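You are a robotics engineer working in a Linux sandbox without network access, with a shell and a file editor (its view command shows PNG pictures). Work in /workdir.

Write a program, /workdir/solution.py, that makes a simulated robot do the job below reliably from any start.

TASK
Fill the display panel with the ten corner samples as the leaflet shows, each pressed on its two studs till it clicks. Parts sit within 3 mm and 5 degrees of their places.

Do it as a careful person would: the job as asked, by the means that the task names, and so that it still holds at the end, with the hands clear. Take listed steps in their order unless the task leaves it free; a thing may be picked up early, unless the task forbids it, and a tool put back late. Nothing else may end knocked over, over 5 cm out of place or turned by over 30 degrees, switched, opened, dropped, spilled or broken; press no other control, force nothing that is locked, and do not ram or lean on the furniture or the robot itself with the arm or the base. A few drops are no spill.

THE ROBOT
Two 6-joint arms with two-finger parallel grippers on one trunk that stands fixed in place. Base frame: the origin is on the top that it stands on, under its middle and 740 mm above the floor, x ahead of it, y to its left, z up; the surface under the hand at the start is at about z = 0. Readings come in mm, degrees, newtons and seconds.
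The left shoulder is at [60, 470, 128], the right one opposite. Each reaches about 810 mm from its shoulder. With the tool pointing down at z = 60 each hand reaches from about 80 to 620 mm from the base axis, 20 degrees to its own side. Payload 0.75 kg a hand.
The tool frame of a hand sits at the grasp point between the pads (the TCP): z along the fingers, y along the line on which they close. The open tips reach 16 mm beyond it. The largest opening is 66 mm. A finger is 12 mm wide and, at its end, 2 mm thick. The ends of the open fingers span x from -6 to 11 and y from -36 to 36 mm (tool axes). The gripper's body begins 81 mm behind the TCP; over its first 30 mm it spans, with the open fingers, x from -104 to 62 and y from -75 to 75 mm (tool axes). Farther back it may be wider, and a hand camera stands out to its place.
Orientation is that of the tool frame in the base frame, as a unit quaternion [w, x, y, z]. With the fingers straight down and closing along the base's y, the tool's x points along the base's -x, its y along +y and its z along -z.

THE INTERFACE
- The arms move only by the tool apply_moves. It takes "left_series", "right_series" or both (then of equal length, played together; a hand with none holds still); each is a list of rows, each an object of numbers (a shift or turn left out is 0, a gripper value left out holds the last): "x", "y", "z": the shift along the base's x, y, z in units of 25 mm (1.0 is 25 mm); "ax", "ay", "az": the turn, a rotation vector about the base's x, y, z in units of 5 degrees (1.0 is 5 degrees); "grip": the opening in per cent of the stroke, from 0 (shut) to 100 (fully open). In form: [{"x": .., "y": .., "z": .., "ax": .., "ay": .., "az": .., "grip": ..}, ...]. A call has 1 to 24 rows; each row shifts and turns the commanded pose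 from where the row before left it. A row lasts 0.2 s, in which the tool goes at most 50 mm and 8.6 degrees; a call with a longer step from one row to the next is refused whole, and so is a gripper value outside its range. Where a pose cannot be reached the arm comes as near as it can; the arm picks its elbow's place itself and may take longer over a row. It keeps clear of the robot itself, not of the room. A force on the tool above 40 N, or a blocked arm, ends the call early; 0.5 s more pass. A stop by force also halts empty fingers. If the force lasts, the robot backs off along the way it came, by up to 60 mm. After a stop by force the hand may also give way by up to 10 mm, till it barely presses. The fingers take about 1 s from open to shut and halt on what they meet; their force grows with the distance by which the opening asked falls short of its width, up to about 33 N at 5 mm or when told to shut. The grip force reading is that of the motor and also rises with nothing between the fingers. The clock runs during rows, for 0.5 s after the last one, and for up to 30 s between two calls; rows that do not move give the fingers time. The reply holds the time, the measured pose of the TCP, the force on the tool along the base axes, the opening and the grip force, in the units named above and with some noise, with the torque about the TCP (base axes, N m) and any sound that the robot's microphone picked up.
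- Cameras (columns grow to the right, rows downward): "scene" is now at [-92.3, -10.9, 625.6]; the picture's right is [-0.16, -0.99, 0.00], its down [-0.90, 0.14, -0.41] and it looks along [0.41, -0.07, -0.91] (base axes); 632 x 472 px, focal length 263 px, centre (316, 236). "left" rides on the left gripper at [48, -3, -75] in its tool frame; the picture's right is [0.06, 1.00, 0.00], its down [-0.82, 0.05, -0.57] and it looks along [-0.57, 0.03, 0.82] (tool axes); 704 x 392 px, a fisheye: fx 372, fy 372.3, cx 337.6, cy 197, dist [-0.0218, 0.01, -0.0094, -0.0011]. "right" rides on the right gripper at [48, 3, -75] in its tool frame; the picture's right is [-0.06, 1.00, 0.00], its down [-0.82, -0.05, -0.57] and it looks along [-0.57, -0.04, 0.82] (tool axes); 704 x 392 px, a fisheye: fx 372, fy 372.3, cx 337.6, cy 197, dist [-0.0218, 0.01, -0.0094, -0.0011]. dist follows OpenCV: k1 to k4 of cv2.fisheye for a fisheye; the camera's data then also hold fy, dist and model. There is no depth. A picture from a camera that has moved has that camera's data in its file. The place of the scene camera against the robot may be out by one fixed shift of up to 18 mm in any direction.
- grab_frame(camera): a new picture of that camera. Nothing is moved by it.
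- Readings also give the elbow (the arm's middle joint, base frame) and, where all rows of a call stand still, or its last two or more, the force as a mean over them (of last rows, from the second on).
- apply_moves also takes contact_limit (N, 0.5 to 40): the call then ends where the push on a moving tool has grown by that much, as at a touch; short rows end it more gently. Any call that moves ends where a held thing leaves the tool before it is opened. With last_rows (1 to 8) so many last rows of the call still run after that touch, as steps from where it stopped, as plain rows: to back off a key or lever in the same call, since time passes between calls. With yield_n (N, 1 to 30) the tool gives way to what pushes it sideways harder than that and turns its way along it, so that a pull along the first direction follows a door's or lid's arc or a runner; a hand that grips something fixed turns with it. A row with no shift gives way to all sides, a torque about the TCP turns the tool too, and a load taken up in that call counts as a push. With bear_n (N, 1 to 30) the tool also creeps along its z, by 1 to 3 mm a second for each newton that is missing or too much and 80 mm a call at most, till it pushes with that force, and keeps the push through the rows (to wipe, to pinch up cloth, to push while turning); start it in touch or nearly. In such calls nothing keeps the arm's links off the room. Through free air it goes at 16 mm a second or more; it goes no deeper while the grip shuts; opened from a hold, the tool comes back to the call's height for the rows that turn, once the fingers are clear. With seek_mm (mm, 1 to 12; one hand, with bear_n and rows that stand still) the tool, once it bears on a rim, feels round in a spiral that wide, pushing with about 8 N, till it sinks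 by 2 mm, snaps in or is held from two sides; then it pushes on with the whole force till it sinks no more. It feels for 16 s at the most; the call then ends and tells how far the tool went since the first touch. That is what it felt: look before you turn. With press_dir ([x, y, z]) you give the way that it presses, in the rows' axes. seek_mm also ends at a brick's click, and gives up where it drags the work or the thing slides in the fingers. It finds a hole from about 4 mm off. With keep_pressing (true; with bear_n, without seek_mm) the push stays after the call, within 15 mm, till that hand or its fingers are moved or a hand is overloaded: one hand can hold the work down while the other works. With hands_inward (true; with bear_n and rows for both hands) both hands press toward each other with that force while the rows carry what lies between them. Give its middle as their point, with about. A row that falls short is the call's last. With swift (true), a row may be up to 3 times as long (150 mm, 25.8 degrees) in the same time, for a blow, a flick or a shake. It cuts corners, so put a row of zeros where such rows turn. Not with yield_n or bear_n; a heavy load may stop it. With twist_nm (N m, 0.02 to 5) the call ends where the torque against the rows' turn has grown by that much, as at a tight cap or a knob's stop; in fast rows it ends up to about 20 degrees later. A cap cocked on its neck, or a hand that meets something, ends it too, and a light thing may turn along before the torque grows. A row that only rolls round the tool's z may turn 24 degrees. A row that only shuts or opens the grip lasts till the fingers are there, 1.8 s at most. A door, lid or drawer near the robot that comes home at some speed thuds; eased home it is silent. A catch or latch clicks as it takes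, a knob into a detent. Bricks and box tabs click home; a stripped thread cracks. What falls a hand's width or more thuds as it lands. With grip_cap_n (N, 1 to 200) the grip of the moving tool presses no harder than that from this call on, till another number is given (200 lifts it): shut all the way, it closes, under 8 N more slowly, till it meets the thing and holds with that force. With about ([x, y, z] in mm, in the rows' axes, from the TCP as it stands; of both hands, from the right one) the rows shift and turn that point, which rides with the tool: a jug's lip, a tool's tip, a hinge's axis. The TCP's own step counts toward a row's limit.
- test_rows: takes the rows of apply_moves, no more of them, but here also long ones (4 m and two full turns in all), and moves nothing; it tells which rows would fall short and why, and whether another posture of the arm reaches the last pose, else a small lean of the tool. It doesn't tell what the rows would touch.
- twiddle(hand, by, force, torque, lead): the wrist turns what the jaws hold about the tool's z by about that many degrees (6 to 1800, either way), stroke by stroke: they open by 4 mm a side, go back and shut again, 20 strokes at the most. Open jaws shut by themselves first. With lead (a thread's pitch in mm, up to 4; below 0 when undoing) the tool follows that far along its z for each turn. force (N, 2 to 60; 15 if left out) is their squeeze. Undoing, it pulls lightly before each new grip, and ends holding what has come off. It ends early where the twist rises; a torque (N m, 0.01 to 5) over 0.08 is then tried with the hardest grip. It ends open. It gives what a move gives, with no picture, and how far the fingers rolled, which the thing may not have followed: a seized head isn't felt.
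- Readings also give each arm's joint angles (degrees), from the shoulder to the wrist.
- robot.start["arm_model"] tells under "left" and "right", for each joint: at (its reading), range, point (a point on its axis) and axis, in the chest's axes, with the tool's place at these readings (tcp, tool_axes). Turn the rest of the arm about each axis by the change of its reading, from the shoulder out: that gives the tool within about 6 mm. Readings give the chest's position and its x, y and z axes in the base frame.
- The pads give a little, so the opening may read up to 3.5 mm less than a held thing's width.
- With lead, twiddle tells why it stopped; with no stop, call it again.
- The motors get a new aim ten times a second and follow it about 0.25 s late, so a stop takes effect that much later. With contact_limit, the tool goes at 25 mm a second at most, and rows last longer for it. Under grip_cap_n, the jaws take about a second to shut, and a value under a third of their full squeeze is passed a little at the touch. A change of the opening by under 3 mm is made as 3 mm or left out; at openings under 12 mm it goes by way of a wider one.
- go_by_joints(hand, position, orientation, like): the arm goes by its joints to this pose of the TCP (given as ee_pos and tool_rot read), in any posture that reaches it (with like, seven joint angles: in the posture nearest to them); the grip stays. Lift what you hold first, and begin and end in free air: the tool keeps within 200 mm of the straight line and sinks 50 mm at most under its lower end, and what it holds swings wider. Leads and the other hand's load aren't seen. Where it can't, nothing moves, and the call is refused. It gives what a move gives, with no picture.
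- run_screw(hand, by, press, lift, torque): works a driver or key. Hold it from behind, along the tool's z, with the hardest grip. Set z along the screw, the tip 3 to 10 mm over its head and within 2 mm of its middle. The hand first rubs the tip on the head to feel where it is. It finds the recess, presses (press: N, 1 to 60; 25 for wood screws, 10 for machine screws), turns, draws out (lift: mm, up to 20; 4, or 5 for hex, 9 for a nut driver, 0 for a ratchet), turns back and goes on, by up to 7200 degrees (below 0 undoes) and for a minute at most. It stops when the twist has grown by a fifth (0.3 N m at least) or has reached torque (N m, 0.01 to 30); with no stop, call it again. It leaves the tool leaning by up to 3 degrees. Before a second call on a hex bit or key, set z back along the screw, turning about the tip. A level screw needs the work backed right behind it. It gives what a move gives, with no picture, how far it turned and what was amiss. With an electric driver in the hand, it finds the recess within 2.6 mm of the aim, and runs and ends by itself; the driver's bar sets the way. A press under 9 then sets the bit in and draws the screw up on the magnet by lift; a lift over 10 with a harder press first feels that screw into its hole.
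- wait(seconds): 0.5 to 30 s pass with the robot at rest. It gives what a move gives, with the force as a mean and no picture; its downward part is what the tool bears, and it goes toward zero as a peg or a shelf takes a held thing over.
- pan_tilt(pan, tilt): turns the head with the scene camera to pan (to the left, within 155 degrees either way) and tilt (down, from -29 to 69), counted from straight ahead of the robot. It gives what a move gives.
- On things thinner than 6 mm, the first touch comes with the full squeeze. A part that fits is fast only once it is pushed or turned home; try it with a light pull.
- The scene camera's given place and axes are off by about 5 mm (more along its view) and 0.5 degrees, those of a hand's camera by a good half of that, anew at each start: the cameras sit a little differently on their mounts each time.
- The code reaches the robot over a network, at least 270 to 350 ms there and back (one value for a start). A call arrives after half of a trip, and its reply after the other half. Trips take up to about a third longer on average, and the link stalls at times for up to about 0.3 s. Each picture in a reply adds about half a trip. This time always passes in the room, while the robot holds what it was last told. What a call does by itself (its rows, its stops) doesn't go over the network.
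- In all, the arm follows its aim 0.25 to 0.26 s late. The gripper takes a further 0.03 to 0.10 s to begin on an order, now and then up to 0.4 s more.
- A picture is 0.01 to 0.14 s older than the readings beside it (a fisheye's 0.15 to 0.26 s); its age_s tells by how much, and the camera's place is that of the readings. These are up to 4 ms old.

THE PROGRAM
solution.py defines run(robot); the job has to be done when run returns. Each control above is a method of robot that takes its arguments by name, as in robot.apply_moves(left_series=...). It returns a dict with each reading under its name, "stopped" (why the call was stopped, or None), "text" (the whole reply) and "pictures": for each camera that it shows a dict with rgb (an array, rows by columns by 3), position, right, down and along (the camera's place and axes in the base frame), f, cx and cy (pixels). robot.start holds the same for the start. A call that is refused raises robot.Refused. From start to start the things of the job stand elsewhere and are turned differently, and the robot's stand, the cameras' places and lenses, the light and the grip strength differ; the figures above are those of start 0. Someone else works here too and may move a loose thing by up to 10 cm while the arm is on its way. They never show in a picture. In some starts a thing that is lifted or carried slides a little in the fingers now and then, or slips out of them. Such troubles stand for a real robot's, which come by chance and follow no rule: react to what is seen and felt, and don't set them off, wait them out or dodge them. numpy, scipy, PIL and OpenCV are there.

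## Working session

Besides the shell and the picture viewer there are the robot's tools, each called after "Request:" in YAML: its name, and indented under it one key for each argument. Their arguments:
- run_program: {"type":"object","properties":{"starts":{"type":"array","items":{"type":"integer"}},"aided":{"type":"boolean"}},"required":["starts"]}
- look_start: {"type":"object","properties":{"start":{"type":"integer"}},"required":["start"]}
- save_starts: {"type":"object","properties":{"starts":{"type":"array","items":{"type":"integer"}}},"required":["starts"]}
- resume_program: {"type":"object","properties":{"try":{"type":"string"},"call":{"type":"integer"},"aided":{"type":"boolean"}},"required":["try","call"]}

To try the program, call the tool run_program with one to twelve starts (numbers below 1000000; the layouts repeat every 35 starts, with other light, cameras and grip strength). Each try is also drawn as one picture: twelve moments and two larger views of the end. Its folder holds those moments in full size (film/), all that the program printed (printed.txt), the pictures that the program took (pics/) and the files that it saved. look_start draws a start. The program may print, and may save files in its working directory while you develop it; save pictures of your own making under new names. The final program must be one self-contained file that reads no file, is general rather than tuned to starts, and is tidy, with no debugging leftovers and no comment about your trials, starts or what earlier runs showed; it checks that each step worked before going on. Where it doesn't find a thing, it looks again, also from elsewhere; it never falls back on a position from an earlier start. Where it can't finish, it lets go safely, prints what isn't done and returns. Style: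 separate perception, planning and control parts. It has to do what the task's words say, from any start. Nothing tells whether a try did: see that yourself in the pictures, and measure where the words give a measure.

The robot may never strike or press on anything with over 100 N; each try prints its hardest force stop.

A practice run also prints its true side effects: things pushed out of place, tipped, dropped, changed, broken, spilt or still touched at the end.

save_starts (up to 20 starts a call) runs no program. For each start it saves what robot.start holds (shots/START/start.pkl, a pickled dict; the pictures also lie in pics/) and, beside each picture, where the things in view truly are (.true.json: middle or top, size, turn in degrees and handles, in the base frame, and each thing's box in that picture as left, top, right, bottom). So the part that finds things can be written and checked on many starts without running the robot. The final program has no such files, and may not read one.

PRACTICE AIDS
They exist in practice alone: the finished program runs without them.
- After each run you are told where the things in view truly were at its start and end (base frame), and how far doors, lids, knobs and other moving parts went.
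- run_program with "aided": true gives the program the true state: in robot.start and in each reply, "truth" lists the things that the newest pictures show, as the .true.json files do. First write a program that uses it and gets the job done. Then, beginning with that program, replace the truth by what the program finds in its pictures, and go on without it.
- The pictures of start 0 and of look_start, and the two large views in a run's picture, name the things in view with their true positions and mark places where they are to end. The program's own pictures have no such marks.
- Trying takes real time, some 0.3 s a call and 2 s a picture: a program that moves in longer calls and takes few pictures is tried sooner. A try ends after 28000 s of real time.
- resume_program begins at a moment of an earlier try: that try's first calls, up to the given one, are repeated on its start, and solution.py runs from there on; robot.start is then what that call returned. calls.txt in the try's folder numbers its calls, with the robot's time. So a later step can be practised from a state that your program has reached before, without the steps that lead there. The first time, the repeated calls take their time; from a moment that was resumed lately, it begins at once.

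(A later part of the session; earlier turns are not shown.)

View /workdir/runs/037_start1029/film.png

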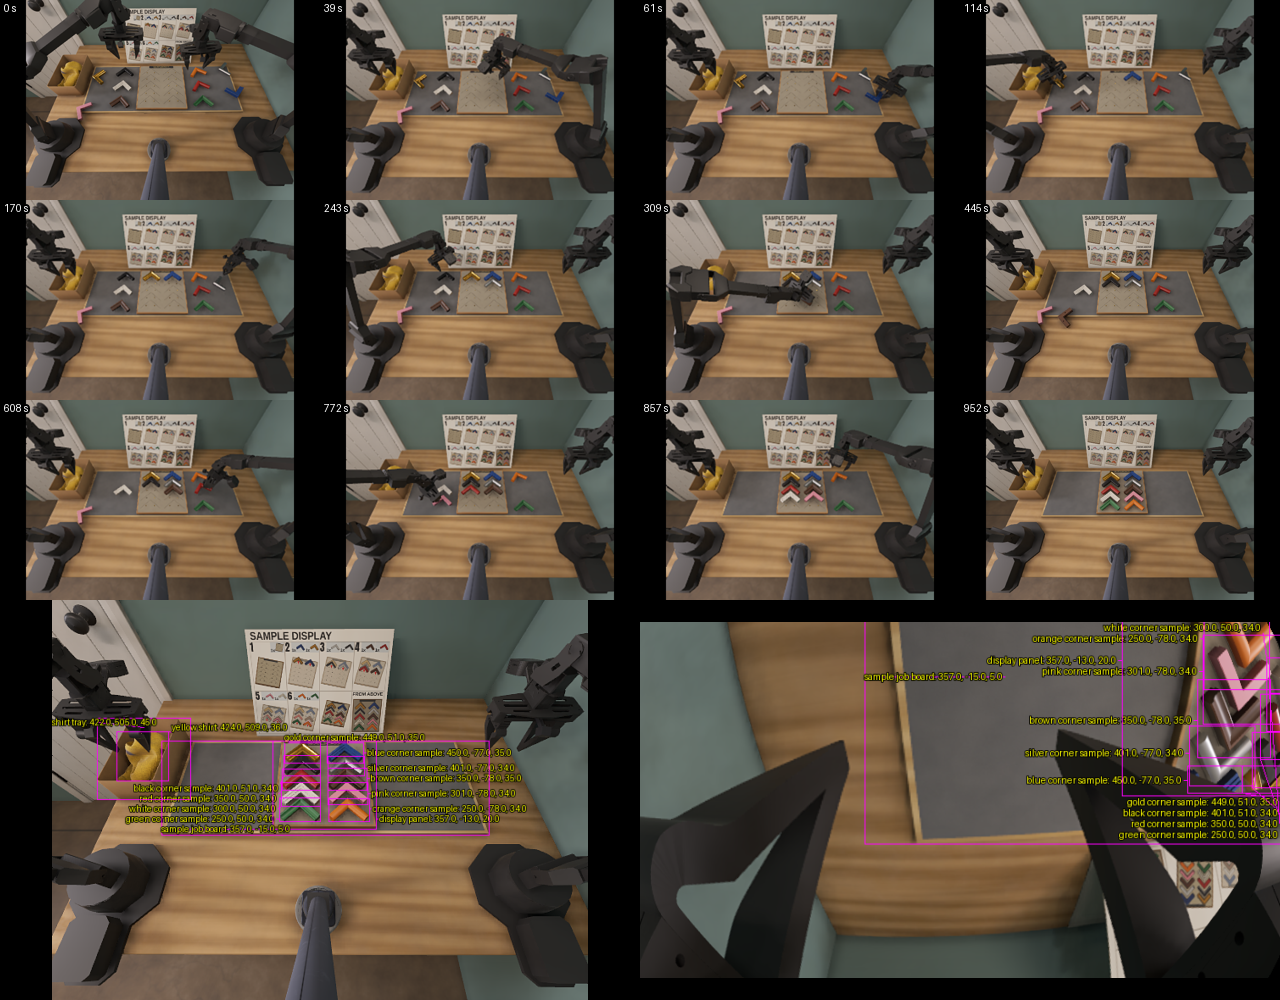

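```bash
cd /workdir && sed -n 58,86p runs/037_start1029/trace.txt | cut -c1-220; sed -n 120,137p runs/037_start1029/trace.txt | cut -c1-220;  sed -n 150,186p runs/037_start1029/trace.txt | cut -c1-220; cat tmp/v9.py; cat src/b_panel.py
```

```text
142   284    ! apply_moves  snap 
142   284   press left in grip True [ 1.  -2.2 24.8] w 17.4
146   288   done black [355.4 -16.4  -0.1] None None real 531
147   288 == brown left at [248.2 207.2  19.  128.7   0. ] hold [44.9 11.5 22.3] lean 10 flipped True 
149   294   lying brown True 0.91 246 moved [ 0.7 -2.1  1.6 -0.   0.3  2. ] z,tilt [10.6  0.3] None
155   301   took gap [42.9 11.7  4.2] w 22.3
157   305   held True 0.79 74 slid [-26.5   0.2 -14.8   1.4  39.3   0.1]
157   305   holes [-9.2  1.6 59.  -2.1  2.3 39.9] (326, 0.86) F [-3.1  5.2 -1. ]
161   312   held True 0.63 59 slid [16.4 -1.4 13.1 -0.2  3.8 -0.5]
161   312   holes [-5.   5.6  5.  -5.   5.5  4.4] (116, 0.67) F [ 2.7 -5.1 20.5]
166   319   held True 0.7 79 slid [-8.1 -1.5 14.2  1.  -1.5  0.4]
166   319   panel left (134, 0.64) [355.7 -16.3  -0.1] [ 0.9 -3.   1.7] None
166   319   holes [-14.6   3.2   4.7 -14.    3.7   6.9] (134, 0.64) F [-3.9  5.6 21.5]
167   338   seek F [-0.4 -0.2  9.7] False
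168   338   held True 0.88 99 slid [-5.7  1.1 13.3  1.2  2.2 -0.2]
168   338   panel left (114, 0.57) [355.7 -16.3  -0.1] [ 0.9 -3.   1.7] None
168   338   holes [-31.    1.   -0.9 -29.8   2.1  -1.8] (114, 0.57) F [-0.4 -0.2  9.7]
173   345   panel left (179, 0.63) [363.5  -8.8  -1.1] [ 1.1 -3.   1.6] None
173   345   holes [-0.8 11.3  8.1 -1.1 11.   7.6] (179, 0.63) F [ 1.9 -5.5 -3.3]
178   352   held True 0.88 92 slid [ 1.2  0.3 -3.3  0.1 -0.8 -0.2]
178   352   panel left (99, 0.57) [363.5  -8.8  -1.1] [ 1.1 -3.   1.6] None
178   352   holes [ 7.9 -8.7  0.8  7.9 -8.7  1.5] (99, 0.57) F [ 1.4 -0.4  6.7]
179   370   seek F [ 0.1 -0.2  9.1] False
180   370   held True 0.81 88 slid [-2.8  0.2 -3.1  0.3 -2.8 -0.2]
180   370   panel left None [363.5  -8.8  -1.1] [ 1.1 -3.   1.6] None
180   370 SETBACK in sight_holes the panel isn't where it was
191   393   put down
192   393 == brown left at [253.  206.7  19.  131.2   0. ] hold [44.9 11.5 22.3] lean 10 flipped True 
194   397   lying brown False 0.12 31 moved [ 7.1 19.9 -0.6  0.3  0.2  3.3] z,tilt [8.4 0.4] None
208   495   tumbled brown True 0.63 155 at [ 186.9  279.6   14.1 -135.2    3. ] None
208   495   lying brown True 0.98 193 moved [-4.3  3.4 -2.  -5.1  1.6 -0.3] z,tilt [6.1 7.2] None
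208   495   HOLES True 0.97
214   509   took gap [38.8 11.1  6.2] w 22.3
214   509   meeting left [ -50.1   11.9  122.1 -134.    46.5 -149.3] right [  41.4   20.2  110.1  121.9   59.5 -104.9] [38.  11.5 21.5] 0
221   530   offered [-6.9 -0.6 -4.4  1.2 -0.4 -0.9]
224   534   offered [ 0.3  0.4 -0.  -0.3 -0.1  0. ]
231   551   turned over brown None gap [36.4 11.8  4.8] w 22.3
233   556   holes [-1.2  1.9 27.8 -1.3  1.8 28.2] (273, 0.88) F [4.8 6.3 0.1]
237   561   holes [-2.6  0.5 13.7 -2.6  0.5 13.7] (210, 0.94) F [-1.1 -1.2  2. ]
240   565   holes [-0.8  0.6  4.2 -0.8  0.6  4.4] (187, 0.94) F [-0.5 -0.2  9.7]
241   576    ! apply_moves stopped in row 6 (right hand): it sank and bears again, or is held from two sides; the commanded pose is now t  
241   576   seek F [-0.6 -0.1 10. ] False
242   576   holes [-0.4 -0.4  1.1 -0.3 -0.3  2.5] (160, 0.94) F [-0.6 -0.1 10. ]
247   583    ! apply_moves  snap 
247   583   press right in grip True [-2.  -1.8 26.1] w 22.3
251   587   done brown [356.6 -16.9  -0.3] None None real 1017
252   587 == red right at [ 355.3 -242.3   18.   149.7    0. ] hold [10.  37.9 22.3] lean 10 flipped False 
288   668    ! test_rows   ["row 5 (row 5: the arm would meet the robot's body; short by 14.0 mm and 0.0 degrees; no clear posture reaches the last pose from here; it does with the tool turned by [-6.0, 14.0, 0.0] degree
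289   668 == pink left at [ 205.4  400.7   17.5 -156.3    0. ] hold [ 9.  35.9 22.3] lean 10 flipped False 
292   674   lying pink True 0.99 175 moved [-0.3 -0.1  1.1 -0.5 -0.1 -0.6] z,tilt [10.1  0.5] None
298   681   held True 1.0 118 slid [  3.4  -0.1   1.9  -4.2 -18.7  -0. ]
303   689 SETBACK in take it has swung in the fingers
307   695 survey [] [356.8 -15.8  -0.4]
308   695 == pink left at [ 202.4  397.7   17.5 -156.3    0. ] hold [ 9.  42.  21.5] lean 0 flipped True 
310   702   lying pink True 0.93 183 moved [-1.8  0.7  1.2 -0.4  0.2  0.3] z,tilt [10.2  0.5] None
310   702   lying pink True 0.63 140 moved [-1.6  0.6  0.6  0.4 -0.5  0.4] z,tilt [9.6 0.6] None
310   702   tumbled pink True 0.63 140 at [ 204.2  397.8   18.1 -155.9    0.6] None
310   702   HOLES False 0.61
315   716    ! apply_moves stopped in row 3 (left hand): the held thing left the tool; the commanded pose is now the measured one  
316   716   held False 0.7 35 slid [ 16.3  -1.1  14.5   0.4 -35.7  -1.8]
320   723 SETBACK in take it isn't seen in the fingers
322   728 survey [] [356.8 -15.8  -0.4]
323   728    ! test_rows   ["row 7 (row 7: the arm would meet the robot's body; short by 29.0 mm and 0.0 degrees; no clear posture reaches the last pose from here; it does with the tool turned by [28.0, 12.0, 1.0] degree
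324   728    ! test_rows   ["row 7 (row 7: the arm would meet the robot's body; short by 14.0 mm and 0.0 degrees; no clear posture reaches the last pose from here; it does with the tool turned by [14.0, 6.0, -3.0] degree
325   728 == pink left at [ 209.9  382.8   17.5 -155.4    0. ] hold [ 9.  33.  21.5] lean 0 flipped False 
327   734   lying pink True 0.98 203 moved [ 0.6 -4.3  0.9 -0.3 -0.4  4.6] z,tilt [9.9 0.6] None
327   734   lying pink True 0.55 123 moved [ 0.7 -4.2  1.1 -0.8 -0.1  4.4] z,tilt [10.1  0.8] None
327   734   tumbled pink True 0.66 149 at [ 207.   387.1   22.9 -150.8    4.8] None
327   734   HOLES False 0.63
333   747   took gap [ 9.5 31.8  3.5] w 17.1
339   760   put down
340   760 == pink left at [285.6 202.6  17.5 134.9   0. ] hold [44.9  9.  22.3] lean 10 flipped True 
342   764   lying pink True 0.9 167 moved [ 1.1 -0.3 -0.  -0.2 -0.4  0.1] z,tilt [9.  0.4] None
342   764   lying pink True 0.58 120 moved [ 1.9 -0.   3.4  0.   1.1 -0.1] z,tilt [12.4  1.1] None
342   764   tumbled pink True 0.58 120 at [284.3 204.   20.9 134.8   1.1] None
342   764   HOLES False 0.54
348   778   took gap [42.1  9.3  5.1] w 17.4
350   782   holes [ 1.8  0.6 39.2  1.8  0.7 39.7] (384, 0.86) F [-3.2  6.8 -0.8]
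354   787   holes [ 1.2 -0.3  9.   1.1 -0.3  8.9] (238, 0.89) F [ 0.9 -1.  -1. ]
356   790   holes [ 0.8 -0.   1.7  0.8 -0.   1.7] (230, 0.91) F [-1.3  5.3  6.7]
359   795    ! apply_moves  snap 
359   795   press left in grip True [ 0.8 -0.7 20.8] w 17.4
363   800   done pink [357.  -16.5  -0.3] None None real 1315
364   800 == white left at [356.6 210.6  18.  134.7   0. ] hold [11.  37.  21.5] lean 0 flipped False 
# pictures of a run without log: run first last [camera]
import sys,glob,cv2,numpy as np
run,a,b=sys.argv[1],int(sys.argv[2]),int(sys.argv[3]); cam=sys.argv[4] if len(sys.argv)>4 else ''
fs=[f for f in sorted(glob.glob(f'/workdir/runs/{run}/pics/*.png')) if a<=int(f.split('/')[-1][:3])<=b and cam in f.split('/')[-1]]
print(len(fs),[f.split('/')[-1][:-4] for f in fs][:60])
ims=[]
for f in fs[:24]:
    im=cv2.resize(cv2.imread(f),(469,261),interpolation=cv2.INTER_AREA); cv2.putText(im,f.split('/')[-1][:-4],(4,16),0,.55,(0,255,255),1); ims.append(im)
while len(ims)%4: ims.append(ims[0]*0)
cv2.imwrite('/workdir/tmp/a.png',np.vstack([np.hstack(ims[i:i+4]) for i in range(0,len(ims),4)]))


# ======================================================================
# Perception: the panel
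# ======================================================================

PANEL_HALF = np.array([152.5, 135.0])
PANEL_FACE_HALF = np.array([146.7, 129.5])
PANEL_TOP, STUD_HEIGHT = 25.0, 6.0
ROW_PITCH, COLUMN_OFFSET, FIRST_STUDS, STUD_OFFSET, MARK_AHEAD = 50.0, 64.0, 91.9, 22.63, 37.4


def stud_middle(row, column):
    """The point between a place's two studs, in the panel's frame. Column 1 is the left, -1 the right."""
    return np.array([FIRST_STUDS - ROW_PITCH * row, COLUMN_OFFSET * column, 0.0])


def panel_pattern():
    """Points and tangents of the printed chevrons and of the face's border, and the studs."""
    middles = [stud_middle(row, column) for row in range(5) for column in (1, -1)]
    arms = unit(np.array([[-1.0, 1, 0], [-1, -1, 0]]))
    marks = np.array([(middle + (MARK_AHEAD, 0, 0) + way * arm, 1.5 * arm)
                      for middle in middles for arm in arms for way in np.linspace(4, 70, 12)])
    studs = np.array([middle + (0, side * STUD_OFFSET, 1.9) for middle in middles for side in (1, -1)])
    border = []
    for (x, y), s, t in product((PANEL_FACE_HALF, PANEL_HALF), (1, -1), span(0.96, 0.08)):
        border += [((t * x, s * y, 0), (2, 0, 0))] + [((s * x, t * y, 0), (0, 2, 0))] * bool(s < 0 or abs(t) > 0.65)
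    return marks, studs, np.array(border, float)


MARKS, STUDS, BORDER = panel_pattern()


class SeatedSamples:
    """The edges that the samples on the panel show to an eye, in the panel's frame."""

    def __init__(self, seated, eye):
        points, tangents, weights = np.zeros((0, 3)), np.zeros((0, 3)), np.zeros(0)
        for moulding, seat in seated:
            own, along, sure = moulding.edges(transform(invert(seat), eye), 5.0)
            own, shown = transform(seat, own), sure > 0
            for other, place in seated:
                if other is not moulding:
                    shown &= ~other.hides(transform(invert(place), own), transform(invert(place), eye))
            points, weights = np.r_[points, own[shown]], np.r_[weights, sure[shown]]
            tangents = np.r_[tangents, along[shown] @ seat[:3, :3].T]
        self.points, self.tangents, self.weights = points, tangents, weights

    def edges(self, eye, spacing):
        return self.points, self.tangents, self.weights


class PanelView:
    """Finds the panel in one picture, near an expected pose, by its pattern and the samples seated on it."""

    def __init__(self, picture, expected, seated=()):
        self.whole, self.expected = picture, expected
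        self.samples = SeatedSamples(seated, invert(expected)[:3, 3])
        self.picture = picture = picture.without([(moulding, expected @ seat) for moulding, seat in seated])
        around = np.log(cv2.medianBlur(picture.rgb, 9).astype(np.float32).mean(2) + 10)
        self.ridges = np.maximum(around - picture.tone.mean(2), 0)
        around = np.log(cv2.medianBlur(picture.rgb, 31).astype(np.float32) + 10)
        brass = ((picture.tone - around) @ np.float32([1, 0, -1]) > 0.22) & (picture.clear > 0)
        brass = ndimage.binary_fill_holes(cv2.morphologyEx(brass.astype(np.uint8), cv2.MORPH_CLOSE, np.ones((3, 3))))
        _, _, stats, middles = cv2.connectedComponentsWithStats(brass.astype(np.uint8))
        width, height, area = stats[:, 2:5].T
        round_ones = (area > 12) & (area < 600) & (area > 0.55 * width * height)
        whole = look_up(cv2.erode(picture.clear, np.ones((15, 15))), middles) > 0.99
        self.blobs = middles[round_ones & whole & (np.maximum(width, height) < 2.2 * np.minimum(width, height))]

    def visible(self, placed, points):
        return self.picture.shows(transform(placed, points))

    def face_colour(self):
        points = transform(self.expected, grid(span(140, 7), span(125, 7), [0]))
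        return np.median(self.picture.colours(points[self.picture.shows(points)]), 0)

    def match(self, placed, reach):
        picture = self.picture
        points, tangents = MARKS[self.visible(placed, MARKS[:, 0])].transpose(1, 0, 2)
        ridges = self.ridges * picture.clear
        pixels, normals, offsets, cuts = cross_sections(picture, ridges, placed, points, tangents, reach)
        offset, height = nearest_peaks(cuts, offsets, 0.045)
        matches = Matches(points, pixels + normals * offset[:, None], normals, 1.0 * (height > 0))
        points, tangents = BORDER[self.visible(placed, BORDER[:, 0])].transpose(1, 0, 2)
        border = match_edges(picture, placed, points, tangents, reach)
        border.weights *= 0.3
        matches += border
        shown = self.whole.shows(transform(placed, self.samples.points))
        outlines = match_edges(picture, placed, self.samples.points[shown], self.samples.tangents[shown], reach)
        outlines.weights *= 0.4 * self.samples.weights[shown]
        matches += outlines
        studs = STUDS[self.visible(placed, STUDS)]
        if len(studs) and len(self.blobs):
            gaps = np.linalg.norm(picture.project(transform(placed, studs))[:, None] - self.blobs, axis=2)
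            for axis in np.eye(2):
                matches += Matches(studs, self.blobs[gaps.argmin(1)], np.tile(axis, (len(studs), 1)),
                                   0.5 * (gaps.min(1) < reach + 1))
        return matches

    def search(self, reach, turn, count):
        """The poses, within a reach and a turn of the expected one, at which the panel fits best."""
        picture, placed = self.picture, self.expected
        step, scale = 1.5 if reach < 12 else 2.0, picture.focal[0] / np.linalg.norm(placed[:3, 3])
        blur = max(0.8 * step * scale, 0.8)
        lines = cv2.GaussianBlur(np.minimum(self.ridges, 0.12) * picture.clear, (0, 0), blur)
        edges = EdgeView(self.whole, spacing=5.0, shrink=1 + (blur > 2), blur=blur)
        studs = np.zeros_like(lines)
        for blob in self.blobs.round().astype(int).tolist():
            cv2.circle(studs, blob, int(2 * scale + 1), 0.15, -1)
        shifts, found = grid(span(reach, step), span(reach, step), span(min(reach / 3, 10), 5)), []
        moves = shifts @ placed[:3, :3].T
        for yaw in span(turn, 0.75 * step):
            turned, scores = placed @ flat_pose(0, 0, 0, yaw), 0
            for image, pattern in ((lines, MARKS[1::3, 0]), (studs, STUDS)):
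                points = transform(turned, pattern) + moves[:, None]
                scores += look_up(image, picture.project(points.astype(np.float32))).sum(1)
            if len(self.samples.points):
                scores += 0.03 * self.samples.weights.sum() * edges.scores(self.samples, turned, moves)
            found += [(scores[index], placed @ flat_pose(*shifts[index], yaw)) for index in np.argsort(-scores)[:30]]
        best = []
        for _, start in sorted(found, key=lambda pair: -pair[0]):
            if all(np.linalg.norm((start - other)[:3, 3]) > 2.5 * step for other in best):
                best.append(start)
        return best[:count]

    def fit(self, covariance):
        """The panel's pose in the camera's frame, searched as widely as it is uncertain."""
        def best(starts):
            return max((fit_pose(self.picture, self.match, start, self.expected, 4 * covariance, (10, 8, 5, 3, 2.5))
                        for start in starts), key=lambda fit: fit.support * fit.count)

        spread = np.sqrt(np.diag(covariance))
        reach, turn = min(3 * spread[:2].max(), 50), min(3 * spread[5], 9)
        if reach < ROW_PITCH / 2:
            return best([self.expected] + self.search(reach, turn, 2))
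        fit = best(self.search(reach, turn, 8))
        # The pattern repeats from row to row; only the panel's ends tell the rows apart.
        return best([fit.placed @ pose((rows * ROW_PITCH, 0, 0)) for rows in (0, -1, 1)])


class Calibration:
    """A Kalman filter over the errors of both arms and the panel's place, fed with panel pictures.

    An arm's errors are joint offsets, joint flex under its own weight, a small part that changes
    from posture to posture, and the camera's seat on the hand.
    """

    OFFSET, FLEX, WANDER, SEAT = slice(0, 6), slice(6, 12), slice(12, 18), slice(18, 24)
    SPREAD = np.r_[[2.0] * 6, [1.0] * 6, [0.04] * 6, 2, 2, 4, [0.35] * 3]
    BLOCK = {"left": slice(0, 24), "right": slice(24, 48)}
    PANEL = slice(48, 51)

    def __init__(self, linkages, mounts):
        self.linkages, self.mounts = linkages, mounts
        self.state = np.zeros(51)
        self.covariance = np.diag(np.r_[self.SPREAD, self.SPREAD, 1, 1, 1] ** 2)
        self.last_joints = {side: np.zeros(6) for side in linkages}

    def joint_errors(self, side, joints, state=None):
        own = (self.state if state is None else state)[self.BLOCK[side]]
        return own[self.OFFSET] + own[self.FLEX] * self.linkages[side].loads(joints) + own[self.WANDER]

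    def true_tool(self, side, read, state=None):
        joints = self.linkages[side].joints(read)
        return self.linkages[side].tool(joints + self.joint_errors(side, joints, state))

    def read_joints(self, side, tool):
        """The joint readings at which the tool truly has this pose."""
        true = self.linkages[side].joints(tool)
        joints = true - self.joint_errors(side, true)
        joints = true - self.joint_errors(side, joints)
        joints[5] = (joints[5] + 180) % 360 - 180
        return joints

    def read_tool(self, side, tool):
        return self.linkages[side].tool(self.read_joints(side, tool))

    def mount(self, side, state=None):
        """The camera's pose in the tool's frame."""
        own = (self.state if state is None else state)[self.BLOCK[side]]
        return self.mounts[side] @ step_pose(own[self.SEAT])

    def camera(self, side, picture, state=None):
        """The true pose of the hand camera that took a picture."""
        read = picture.camera @ invert(self.mounts[side])
        return self.true_tool(side, read, state) @ self.mount(side, state)

    def panel(self, state=None):
        x, y, yaw = (self.state if state is None else state)[self.PANEL]
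        return flat_pose(x, y, PANEL_TOP, yaw)

    def place_panel(self, place, shift, turn):
        """Start afresh about the panel: it is at this pose, give or take a shift and a turn."""
        self.state[self.PANEL] = *place[:2, 3], yaw_of(place)
        self.covariance[self.PANEL] = self.covariance[:, self.PANEL] = 0
        self.doubt_panel(shift, turn)

    def doubt_panel(self, shift, turn):
        self.covariance[self.PANEL, self.PANEL] += np.diag([shift, shift, turn]) ** 2

    def forget_posture(self, side, joints):
        """What was learnt in one posture fades with the way that the joints have gone since."""
        kept = np.exp(-np.linalg.norm(joints - self.last_joints[side]) / 30)
        own = np.arange(51)[self.BLOCK[side]][self.WANDER]
        self.state[own] *= kept
        self.covariance[own] *= kept
        self.covariance[:, own] *= kept
        self.covariance[own, own] += (1 - kept ** 2) * self.SPREAD[self.WANDER] ** 2
        self.last_joints[side] = joints

    def slopes(self, predicted, placed, state):
        """How a pose that the state predicts changes with the state, in steps from this pose."""
        return jacobian(lambda values: step_of(invert(placed) @ predicted(values)), state)

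    def update(self, predicted, placed, noise):
        """Take in a pose that was measured with this noise; predicted(state) is the same pose by the state."""
        state = self.state
        for _ in range(3):
            slopes = self.slopes(predicted, placed, state)
            gain = self.covariance @ slopes.T @ np.linalg.inv(slopes @ self.covariance @ slopes.T + noise)
            state = self.state - gain @ (step_of(invert(placed) @ predicted(state)) + slopes @ (self.state - state))
        kept = np.eye(51) - gain @ slopes
        self.state, self.covariance = state, kept @ self.covariance @ kept.T + gain @ noise @ gain.T

    def observe_fingers(self, side, picture, opening):
        """Learn the camera's seat on the hand from where the open fingertips show."""
        def predicted(state):
            return invert(self.mount(side, state))

        view, tips = EdgeView(picture, spacing=1.0, shrink=2, blur=2.6), Fingertips(opening)
        (_, start), = view.search(tips, [predicted(self.state)], grid(span(7, 1), span(7, 1), span(13, 1.5)))
        fit = view.fit(tips, start, spread_about(invert(start), (3, 3, 3, 0.1, 0.1, 0.3)), (5, 3, 2))
        if fit.support > 0.8:
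            self.update(predicted, fit.placed, np.diag([0.5, 0.5, 0.8, 90, 90, 90]) ** 2)

    def observe(self, side, picture, seated=(), in_free_air=lambda placed: True):
        """Fit the panel in a hand camera's picture; None if it isn't there.

        A hand that touches something is bent out of its pose, so only pictures in free air are learnt from.
        """
        def predicted(state):
            return invert(self.camera(side, picture, state)) @ self.panel(state)

        self.forget_posture(side, self.linkages[side].joints(picture.camera @ invert(self.mounts[side])))
        expected = predicted(self.state)
        slopes = self.slopes(predicted, expected, self.state)
        doubt = slopes @ self.covariance @ slopes.T
        slack = doubt + np.diag([2.0, 2.0, 1.5, 0.15, 0.15, 0.5]) ** 2
        fit = PanelView(picture, expected, seated).fit(slack)
        noise = np.linalg.inv(fit.information + 1e-4 * np.eye(6))
        surprise = step_of(invert(expected) @ fit.placed)
        if fit.count < 12 or fit.support < 0.5 or surprise @ np.linalg.solve(slack + 4 * noise, surprise) > 36:
            return None
        if in_free_air(fit.placed):
            if surprise @ np.linalg.solve(doubt + 4 * noise, surprise) > 25:
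                self.doubt_panel(2, 0.4)
            self.update(predicted, fit.placed, noise)
        return fit
```

```bash
cd /workdir && python tmp/v9.py 037_start1029 149 200 left
```

```text
14 ['149_left', '153_left', '155_left', '160_left', '162_left', '165_left', '173_left', '177_left', '179_left', '183_left', '185_left', '190_left', '195_left', '198_left']
```

View /workdir/tmp/a.png

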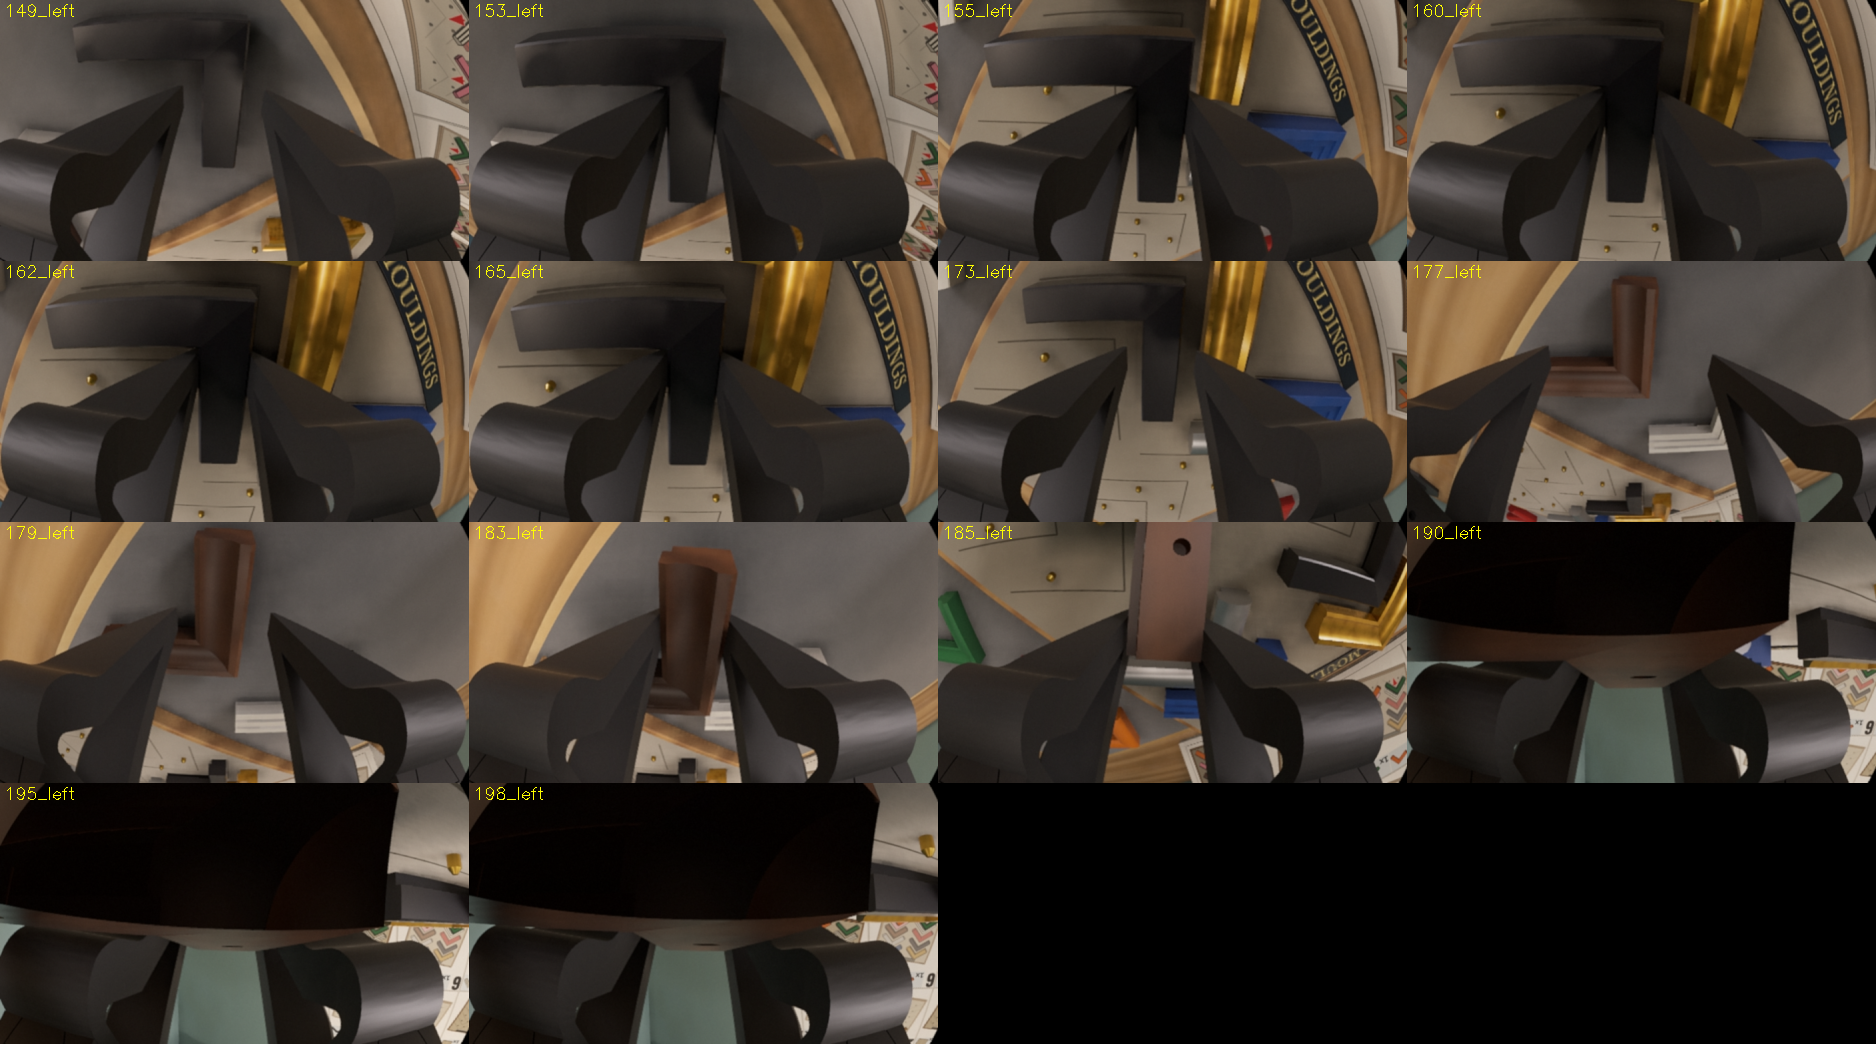

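```bash
cd /workdir && cat src/b_sample.py; cat dev/lib.py
```

```text
# ======================================================================
# Perception: the corner samples
# ======================================================================

LEG = 76.0
HOLES = np.array([(41.1, 9.1, 0), (9.1, 41.1, 0)])
REBATE = (3.0, 5.0)
PADS = pose((0, 0, 10))


def hole_offsets(place, reference):
    """Where a sample's holes lie from where they would at a reference place, in that place's frame."""
    return transform(invert(reference) @ place, HOLES) - HOLES


def apart(place, reference):
    return np.abs(hole_offsets(place, reference)).max()


def swung(hold, angle):
    """A hold, the tool's pose in a sample's frame, after the sample has swung about the line between the pads."""
    return hold @ PADS @ pose(turn=(0, angle, 0)) @ invert(PADS)


class Moulding:
    """A mitred corner sample. Its frame lies at the foot of the outer corner, x and y along the legs.

    The crown is the top of its cross-section, from the outer side to the inner, as (inward, up).
    The colour is (brightness, red over green, green over blue), as logarithms against the panel's face.
    Its reverse is the same sample upside down; flip leads from the frame of either to that of the other.
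    """

    # A crease that shows within this angle (in radians) of an outline merges with it.
    RESOLVED = 0.016

    def __init__(self, crown, colour, gloss=0.3, reverse=None):
        self.crown, self.colour = np.array(crown, float), np.array(colour)
        self.spread = np.r_[gloss, 0.05 + 0.16 * np.abs(self.colour[1:])]
        self.width, self.height = self.crown.max(0)
        step = self.width - REBATE[0]
        rebated = np.array([(0, 0), (step, 0), (step, REBATE[1]), (self.width, REBATE[1])])
        self.foot = self.mirrored(reverse.crown) if reverse else rebated
        self.profile = np.vstack([self.foot[0], self.crown, self.foot[:0:-1]])
        self.sides = np.roll(self.profile, -1, 0) - self.profile
        self.normals = unit(self.sides)[:, ::-1] * (-1, 1)
        self.creased = (self.normals * np.roll(self.normals, 1, 0)).sum(1) < np.cos(np.radians(33))
        self.middle = np.array([LEG / 4 + self.width / 3, LEG / 4 + self.width / 3, self.height / 2])
        self.pieces = self.cut_up(margin=1.2)
        self.flip = pose((0, 0, self.height), 180 * unit(np.array([1, 1, 0])))
        self.reverse = reverse or Moulding(self.mirrored(self.foot), colour, gloss, self)

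    def mirrored(self, line):
        return line * (1, -1) + (0, self.height)

    def cut_up(self, margin):
        """The corners of short convex pieces that together enclose the sample, with a margin."""
        section = self.profile + margin * np.sign(self.profile - self.profile.max(0) / 2)
        cuts = np.linspace(-margin, LEG + margin, 5)
        leg = np.array([[(x, *corner) for x in ends for corner in section] for ends in zip(cuts, cuts[1:])])
        leg[..., 0] = np.maximum(leg[..., 0], leg[..., 1])
        return np.r_[leg, leg[..., [1, 0, 2]]]

    def turned(self, place, turn):
        return place @ pose(self.middle, turn) @ pose(-self.middle)

    def face_points(self):
        """Points along the top of both legs."""
        leg = grid(np.arange(14, LEG - 5, 4), self.width * np.array([0.3, 0.5, 0.7]), [self.height - 4])
        return np.r_[leg, leg[:, [1, 0, 2]]]

    def sole(self):
        """Points round the underside."""
        leg = grid(np.linspace(0, LEG, 20), (0, self.width - REBATE[0]), [0])
        return np.r_[leg, leg[:, [1, 0, 2]]]

    def unlikeness(self, colours):
        """How far colours are from this sample's, in units of what light and gloss do to it."""
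        return np.linalg.norm((colours - self.colour) / self.spread, axis=-1)

    def has_colour(self, colour):
        nearest = min(other.unlikeness(colour) for other in MOULDINGS.values())
        return self.unlikeness(colour) < min(nearest + 1.3, 5.5)

    def hides(self, points, eye):
        """Whether the sample lies between these points and the eye, all in its own frame."""
        path = points[:, None] + unit(eye - points)[:, None] * np.r_[1:8, 8:50:2][:, None]
        x, y, z = path.transpose(2, 0, 1)
        inward = np.minimum(x, y)
        inside = (inward >= 0) & (inward <= self.width) & (np.maximum(x, y) <= LEG)
        low, high = np.interp(inward, *self.foot.T), np.interp(inward, *self.crown.T)
        return (inside & (z > low + 0.12) & (z < high - 0.12)).any(1)

    def leg_edges(self, eye, spacing):
        """The edges of the leg along x that face the eye: points, tangents, and whether they outline it."""
        facing = ((eye[1:] - self.profile) * self.normals).sum(1) > 0
        outlines = facing != np.roll(facing, 1)
        sights = unit(self.profile - eye[1:])
        distinct = np.linalg.norm(sights[:, None] - sights[outlines], axis=2).min(1, initial=1) > self.RESOLVED
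        edges = []
        for (inward, up), outline, shown in zip(self.profile, outlines, outlines | facing & self.creased & distinct):
            if shown:
                edges += [(x, inward, up, spacing / 3, 0, 0, outline) for x in np.arange(inward + 2, LEG - 1, spacing)]
        end_shown = eye[0] > LEG
        for corner, side, shown in zip(self.profile, self.sides, facing):
            count = int(np.linalg.norm(side) / spacing * 1.6 + 0.6)
            for share in (np.arange(count) + 0.5) / max(count, 1):
                (inward, up), (across, rise) = corner + share * side, side / count / 3
                if shown or end_shown:
                    edges.append((LEG, inward, up, 0, across, rise, shown != end_shown))
                if shown and inward == 0 and eye[0] > 0:
                    edges.append((0, 0, up, 0, 0, rise, True))
        return np.array(edges).reshape(-1, 7)

    def edges(self, eye, spacing):
        """The edges that show from an eye: points, tangents and weights."""
        other_leg = self.leg_edges(eye[[1, 0, 2]], spacing)[:, [1, 0, 2, 4, 3, 5, 6]]
        edges = np.vstack([self.leg_edges(eye, spacing), other_leg])
        edges = edges[~self.hides(edges[:, :3], eye)]
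        return edges[:, :3], edges[:, 3:6], 0.5 + 0.5 * edges[:, 6]


def flat_crown(width, height):
    return [(0, height - 1), (1, height), (width - 1, height), (width, height - 1)]


def round_crown(width, height):
    shares = np.array([0, 0.075, 0.15, 0.25, 0.37, 0.5, 0.63, 0.75, 0.85, 0.925, 1])
    return np.c_[width * shares, height * (0.69 + 0.31 * np.sin(np.pi * shares).clip(0) ** 0.56)]


def stepped_crown(width, height):
    return np.array([(0, 1), (0.335, 1), (0.335, 0.88), (0.66, 0.88), (0.66, 0.755), (1, 0.755)]) * (width, height)


def scooped_crown(width, height):
    return np.array([(0, 0.91), (0.08, 1), (0.25, 0.98), (0.295, 0.92), (0.365, 0.835), (0.53, 0.75), (0.7, 0.725),
                     (0.815, 0.74), (0.9, 0.78), (1, 0.72)]) * (width, height)


MOULDINGS = {
    "blue": Moulding(stepped_crown(21, 18.6), (-0.71, -0.48, -0.66)),
    "gold": Moulding(scooped_crown(23, 20), (-0.61, 0.23, 0.77)),
    "silver": Moulding(round_crown(19, 17.2), (-0.25, -0.10, -0.11), gloss=0.5),
    "black": Moulding(flat_crown(18, 18), (-1.25, -0.04, -0.13), gloss=0.4),
    "brown": Moulding(scooped_crown(23, 20), (-0.67, 0.2, 0.02)),
    "red": Moulding(round_crown(20, 18), (-0.64, 0.96, -0.01)),
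    "pink": Moulding(flat_crown(18, 17), (0.23, 0.26, -0.23)),
    "white": Moulding(stepped_crown(22, 18), (0.31, -0.05, -0.08)),
    "orange": Moulding(round_crown(21, 18), (-0.35, 0.48, 0.71)),
    "green": Moulding(scooped_crown(20, 18), (-0.65, -0.6, 0.31)),
}


class SampleView:
    """Finds a sample, lying or held, in one picture of a hand's camera."""

    REACHES = (6, 4, 2.5, 2)

    def __init__(self, picture, moulding):
        self.picture, self.moulding = picture, moulding
        self.edges = EdgeView(picture, spacing=2.5, shrink=2, blur=2.6)
        self.fit = None

    def keep_best(self, starts, covariance, is_possible=lambda placed: True):
        fits = [self.edges.fit(self.moulding, start, covariance(start), self.REACHES) for start in starts]
        self.fit = max(fits + [self.fit] * bool(self.fit),
                       key=lambda fit: fit.support * min(fit.count, 70) * is_possible(fit.placed))

    def found(self, least):
        return self.fit.support > least and self.fit.count > 45

    def evidence(self):
        """How much the fitted outline stands out from the edges that any picture has by chance."""
        picture, placed = self.picture, self.fit.placed
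        points, tangents, weights = self.moulding.edges(invert(placed)[:3, 3], 2.5)
        outline = (weights == 1) & picture.shows(transform(placed, points))
        matches = match_edges(picture, placed, points[outline], tangents[outline], 2)
        return (matches.weights * (np.abs(matches.errors(picture, placed)) < 1.2) - 0.45).sum()

    def accepted(self, camera, guess):
        """The place that was found, or None; the farther from the guess, the better it has to fit."""
        place = camera @ self.fit.placed
        return place if self.found(np.interp(apart(place, guess), (10, 25), (0.5, 0.72))) else None

    def lying(self, camera, guess, reach, turn, rests):
        """The sample's place near a guess, or None. rests(place) gives the ways in which it may rest there."""
        back, moulding, place = invert(camera), self.moulding, guess

        def covariance(placed):
            sway = (1.2, 0.7, 0.7) if tilt_of(camera @ placed) < 0.5 else (2.5, 3, 3)
            return spread_about(pose(moulding.middle), (3, 3, *sway, 3))

        def as_high(rest):
            return raised(rest, np.clip(transform(place - rest, moulding.middle)[2], -4, 4))

        for near, angle, count in ((reach, turn, 5), (4, 3, 3)):
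            ways = [as_high(rest) for rest in rests(place)] + [place] * bool(tilt_of(place) > 2)
            poses = [back @ moulding.turned(way, (0, 0, yaw)) for way in ways for yaw in span(angle, 3)]
            shifts = grid(span(near, 2), span(near, 2), [0]) @ back[:3, :3].T
            self.keep_best([placed for _, placed in self.edges.search(moulding, poses, shifts, count)], covariance)
            place = camera @ self.fit.placed
        return self.accepted(camera, guess)

    def roam(self, camera, place, stages, spread, is_possible=lambda place: True):
        """The best place in stages of search, each with its step and its reach across, up, in tilt and in turn."""
        back, moulding = invert(camera), self.moulding
        covariance = spread_about(pose(moulding.middle), spread)
        for view, step, reach, rise, tilt, turn in stages:
            turns = grid(span(tilt, 4 * step), span(tilt, 4 * step), span(turn, 2 * step))
            poses = [back @ moulding.turned(place, turn) for turn in turns if np.hypot(*turn[:2]) < 1.2 * tilt]
            sight = camera[:3, 3] - transform(place, moulding.middle)
            ways = np.array([(1, 0, 0), (0, 1, 0), sight / sight[2]]) @ back[:3, :3].T
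            shifts = grid(span(reach, step), span(reach, step), span(rise, 2.3 * step)) @ ways
            self.keep_best([placed for _, placed in view.search(moulding, poses, shifts, 12)],
                           lambda _: covariance, lambda placed: is_possible(camera @ placed))
            place = camera @ self.fit.placed
        return place

    def tumbled(self, camera, guess, is_possible):
        """The sample's place near a guess, or None, when it may lean on anything in any way."""
        level = flat_pose(*transform(guess, self.moulding.middle), yaw_of(guess)) @ pose(-self.moulding.middle)
        coarse = EdgeView(self.picture, spacing=2.5, shrink=3, blur=4.5)
        stages = [(coarse, 3, 33, 21, 24, 18), (self.edges, 1.25, 7.5, 9, 15, 7.5), (self.edges, 1, 5, 7, 8, 4)]
        place = self.roam(camera, level, stages, (5, 5, 5, 8, 8, 5), is_possible)
        return self.accepted(camera, guess) if is_possible(place) else None

    def offered(self, camera, guess):
        """The sample's place close to a guess, or None, when the other hand holds it up."""
        place = self.roam(invert(guess) @ camera, np.eye(4), [(self.edges, 1, 11, 5, 4, 4)], (2, 2, 2, 1.5, 1.5, 1.5))
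        return guess @ place if self.found(0.6) and apart(place, np.eye(4)) < 13 else None

    def anywhere(self, camera, guess, white):
        """Roughly where the sample lies in a wide circle round a guess, turned any way; or None."""
        back, moulding, starts, found = invert(camera), self.moulding, [], []
        coarse = EdgeView(self.picture, spacing=2.5, shrink=3, blur=4.5)
        covariance = spread_about(pose(moulding.middle), (5, 5, 8, 8, 8, 5))
        middle = transform(guess, moulding.middle) * (1, 1, 0)
        poses = [back @ flat_pose(*middle, yaw) @ pose(-moulding.middle) for yaw in range(0, 360, 6)]
        for tile in grid(span(70, 70), span(70, 70), (17, 33)):
            shifts = (tile + grid(span(36, 3), span(36, 3), [0])) @ back[:3, :3].T
            starts += coarse.search(moulding, poses, shifts, 4)
        for _, start in sorted(starts, key=lambda pair: -pair[0])[:40]:
            self.fit = self.edges.fit(moulding, start, covariance, (9, 6, 4, 2))
            if self.found(0.5) and self.has_own_colour(white):
                found.append((self.evidence(), camera @ self.fit.placed))
        return max(found, key=itemgetter(0))[1] if found else None

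    def held(self, mount, hold):
        """A held sample's pose in the camera's frame, or None; it is looked for round its last hold."""
        tool, covariance = invert(mount), spread_about(hold @ PADS, (4, 1.5, 4, 1.5, 4, 1.0))
        for reach, turn, least in ((3, 3, 0.85), (12, 15, 0.8), (21, 39, 0.62)):
            poses = [tool @ invert(swung(hold, pitch)) for pitch in span(turn, 1.5)]
            shifts = grid(span(reach, 1 + reach / 20), span(1.5, 1.5), span(reach * 0.8, 1.5)) @ tool[:3, :3].T
            starts = self.edges.search(self.moulding, poses, shifts, 3 if reach < 5 else 7)
            self.keep_best([placed for _, placed in starts], lambda _: covariance)
            if self.found(least):
                return self.fit.placed
        return None

    def shows_holes(self, placed, if_hidden):
        """Whether a reverse near this pose has holes: spots that are darker than the leg before and after them."""
        self.keep_best([placed], lambda _: spread_about(pose(self.moulding.middle), (3, 3, 3, 4, 4, 3)))
        patch, darkness = grid(span(1.2, 0.6), span(1.2, 0.6), [0]), []
        for hole, along in zip(HOLES + (0, 0, self.moulding.height), np.eye(3)):
            spots = hole + grid(span(2.5, 0.5), span(2.5, 0.5), [0])[:, None] + np.outer((-6, 0, 6), along)
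            points = transform(self.fit.placed, spots[:, :, None] + patch)
            before, here, after = self.picture.colours(points)[..., 0].mean(2).T
            in_sight = self.picture.shows(points[:, ::2]).all((1, 2))
            if in_sight.mean() > 0.3:
                darkness.append(min((np.minimum(before, after) - here)[in_sight].max(), 0.35))
        return np.mean(darkness) > 0.2 if darkness else if_hidden

    def has_own_colour(self, white):
        """Whether each leg that shows has the sample's colour."""
        legs = np.split(transform(self.fit.placed, self.moulding.face_points()), 2)
        legs = [points[self.picture.shows(points)] for points in legs]
        colours = [np.median(self.picture.colours(points), 0) - white for points in legs if len(points) > 5]
        return bool(colours) and all(self.moulding.has_colour(colour) for colour in colours)
"""Development loader: the program's parts, joined, plus helpers."""
import pickle, glob, json, os, time, sys
ORDER=['a_geometry','b_picture','b_sample','b_panel','b_survey','c_planning','d_control','e_job']
STROKE=66.0
for _n in ORDER:
    _p=f'/workdir/src/{_n}.py'
    if os.path.exists(_p): exec(compile(open(_p).read(),_p,'exec'))
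np.set_printoptions(precision=2,suppress=True,linewidth=220)
def readpose(r,h):
    w,x,y,z=r[h+'_tool_rot']; return frame(Rotation.from_quat([x,y,z,w]).as_matrix(),r[h+'_ee_pos'])
def newcal(st):
    L={h:Linkage(st['arm_model'][h],np.array(st['chest position'])) for h in('left','right')}
    return Calibration(L,{h:invert(readpose(st,h))@Picture(st['pictures'][h]).camera for h in L})
def save(n,rgb): cv2.imwrite('/workdir/tmp/'+n,np.ascontiguousarray(rgb[...,::-1]))
def tile(ims,cols):
    h=max(i.shape[0] for i in ims); w=max(i.shape[1] for i in ims); M=np.zeros((-(-len(ims)//cols)*h,cols*w,3),np.uint8)
    for k,i in enumerate(ims): r,c=divmod(k,cols); M[r*h:r*h+i.shape[0],c*w:c*w+i.shape[1]]=i
    return M
def down(yaw,lean=0): return pose(turn=(0,0,yaw))@pose(turn=(0,180-lean,0))
class Spy:
    """Wraps the robot: logs every call and its reply."""
    def __init__(s,robot):
        s.robot=robot; s.start=robot.start; s.Refused=robot.Refused; s.log=[('start',{},robot.start)]; s.last=robot.start; s.note=None
    def __getattr__(s,n):
        f=getattr(s.robot,n)
        def g(**k):
            r=f(**k); s.log.append((n,dict(k,note=s.note),r)); s.note=None
            if 'left_ee_pos' in r: s.last=r
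            return r
        return g
    def save(s): pickle.dump(s.log,open('log.pkl','wb'))
    def truth(s,n):
        for _,_,r in s.log[::-1]:
            for t in r.get('truth',[]):
                if t['name'].startswith(n): return t
def truepose(t):
    a=t['yaw']+90
    return flat_pose(*t['centre'][:2],t['foot_top_z'][0],a)@flat_pose(t['size'][1]/2,0,0,135)
def crude(pic):
    pic.clear[:]=cv2.erode((cv2.medianBlur(pic.rgb,9).max(2)>55).astype(np.uint8),np.ones((9,9))); return pic
def runlog(n): return pickle.load(open((glob.glob(f'/workdir/runs/{n}/log.pkl') or glob.glob(f'/workdir/runs/{n}*/log.pkl'))[0],'rb'))
def shot(s):
    st=pickle.load(open(f'/workdir/shots/{s}/start.pkl','rb')); j=json.load(open(f'/workdir/shots/{s}/pics/000_scene.true.json'))
    return st,[v for v in j.values() if isinstance(v,list)][0]
def overlay(p,m,placed,z=2,crop=True,gamma=.7,col=(0,255,0)):
    im=cv2.resize((255*(p.rgb/255.)**gamma).astype(np.uint8),None,fx=z,fy=z,interpolation=cv2.INTER_CUBIC)
    pts,t,w=m.edges(invert(placed)[:3,3],2.5); px=p.project(transform(placed,pts)); ok=p.shows(transform(placed,pts))
    for q,ww,o in zip(px,w,ok):
        cv2.circle(im,tuple(np.round(((q+.5)*z-.5)*16).astype(int)),14,(90,90,90) if not o else col if ww>.7 else (255,0,255),-1,cv2.LINE_AA,4)
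    if crop:
        a=np.maximum(px.min(0)-15,0).astype(int)*z; b=(px.max(0)+15).astype(int)*z; im=im[a[1]:b[1],a[0]:b[0]]
    return im
def panel_overlay(im,p,placed,z=2):
    for P,c in((MARKS[:,0],(0,255,255)),(STUDS,(255,0,0)),(BORDER[:,0],(255,255,0))):
        Q=transform(placed,P); ok=p.shows(Q)
        for q in p.project(Q)[ok]: cv2.circle(im,tuple(np.round(((q+.5)*z-.5)*16).astype(int)),18,c,-1,cv2.LINE_AA,4)
    return im
def restore(L,i):
    """Calibration, samples and planner as they stood after call i."""
    s=L[i][1]['snap']; c=newcal(L[0][2]); c.state=s['state'].copy(); c.covariance=s['cov'].copy(); c.last_joints=dict(s['last'])
    S=[Sample(*x) for x in LEAFLET]
    for a,(p,q) in zip(S,s['samples']): a.place,a.seated=p,q
    P=Planner(c,S); P.board=s['board']; return c,{x.name:x for x in S},P
def lastread(L,i,side):
    while side+'_ee_pos' not in L[i][2]: i-=1
    return L[i][2]
def truthat(L,i,n):
    while True:
        for t in L[i][2].get('truth',[]):
            if t['name'].startswith(n): return t
        i-=1
```

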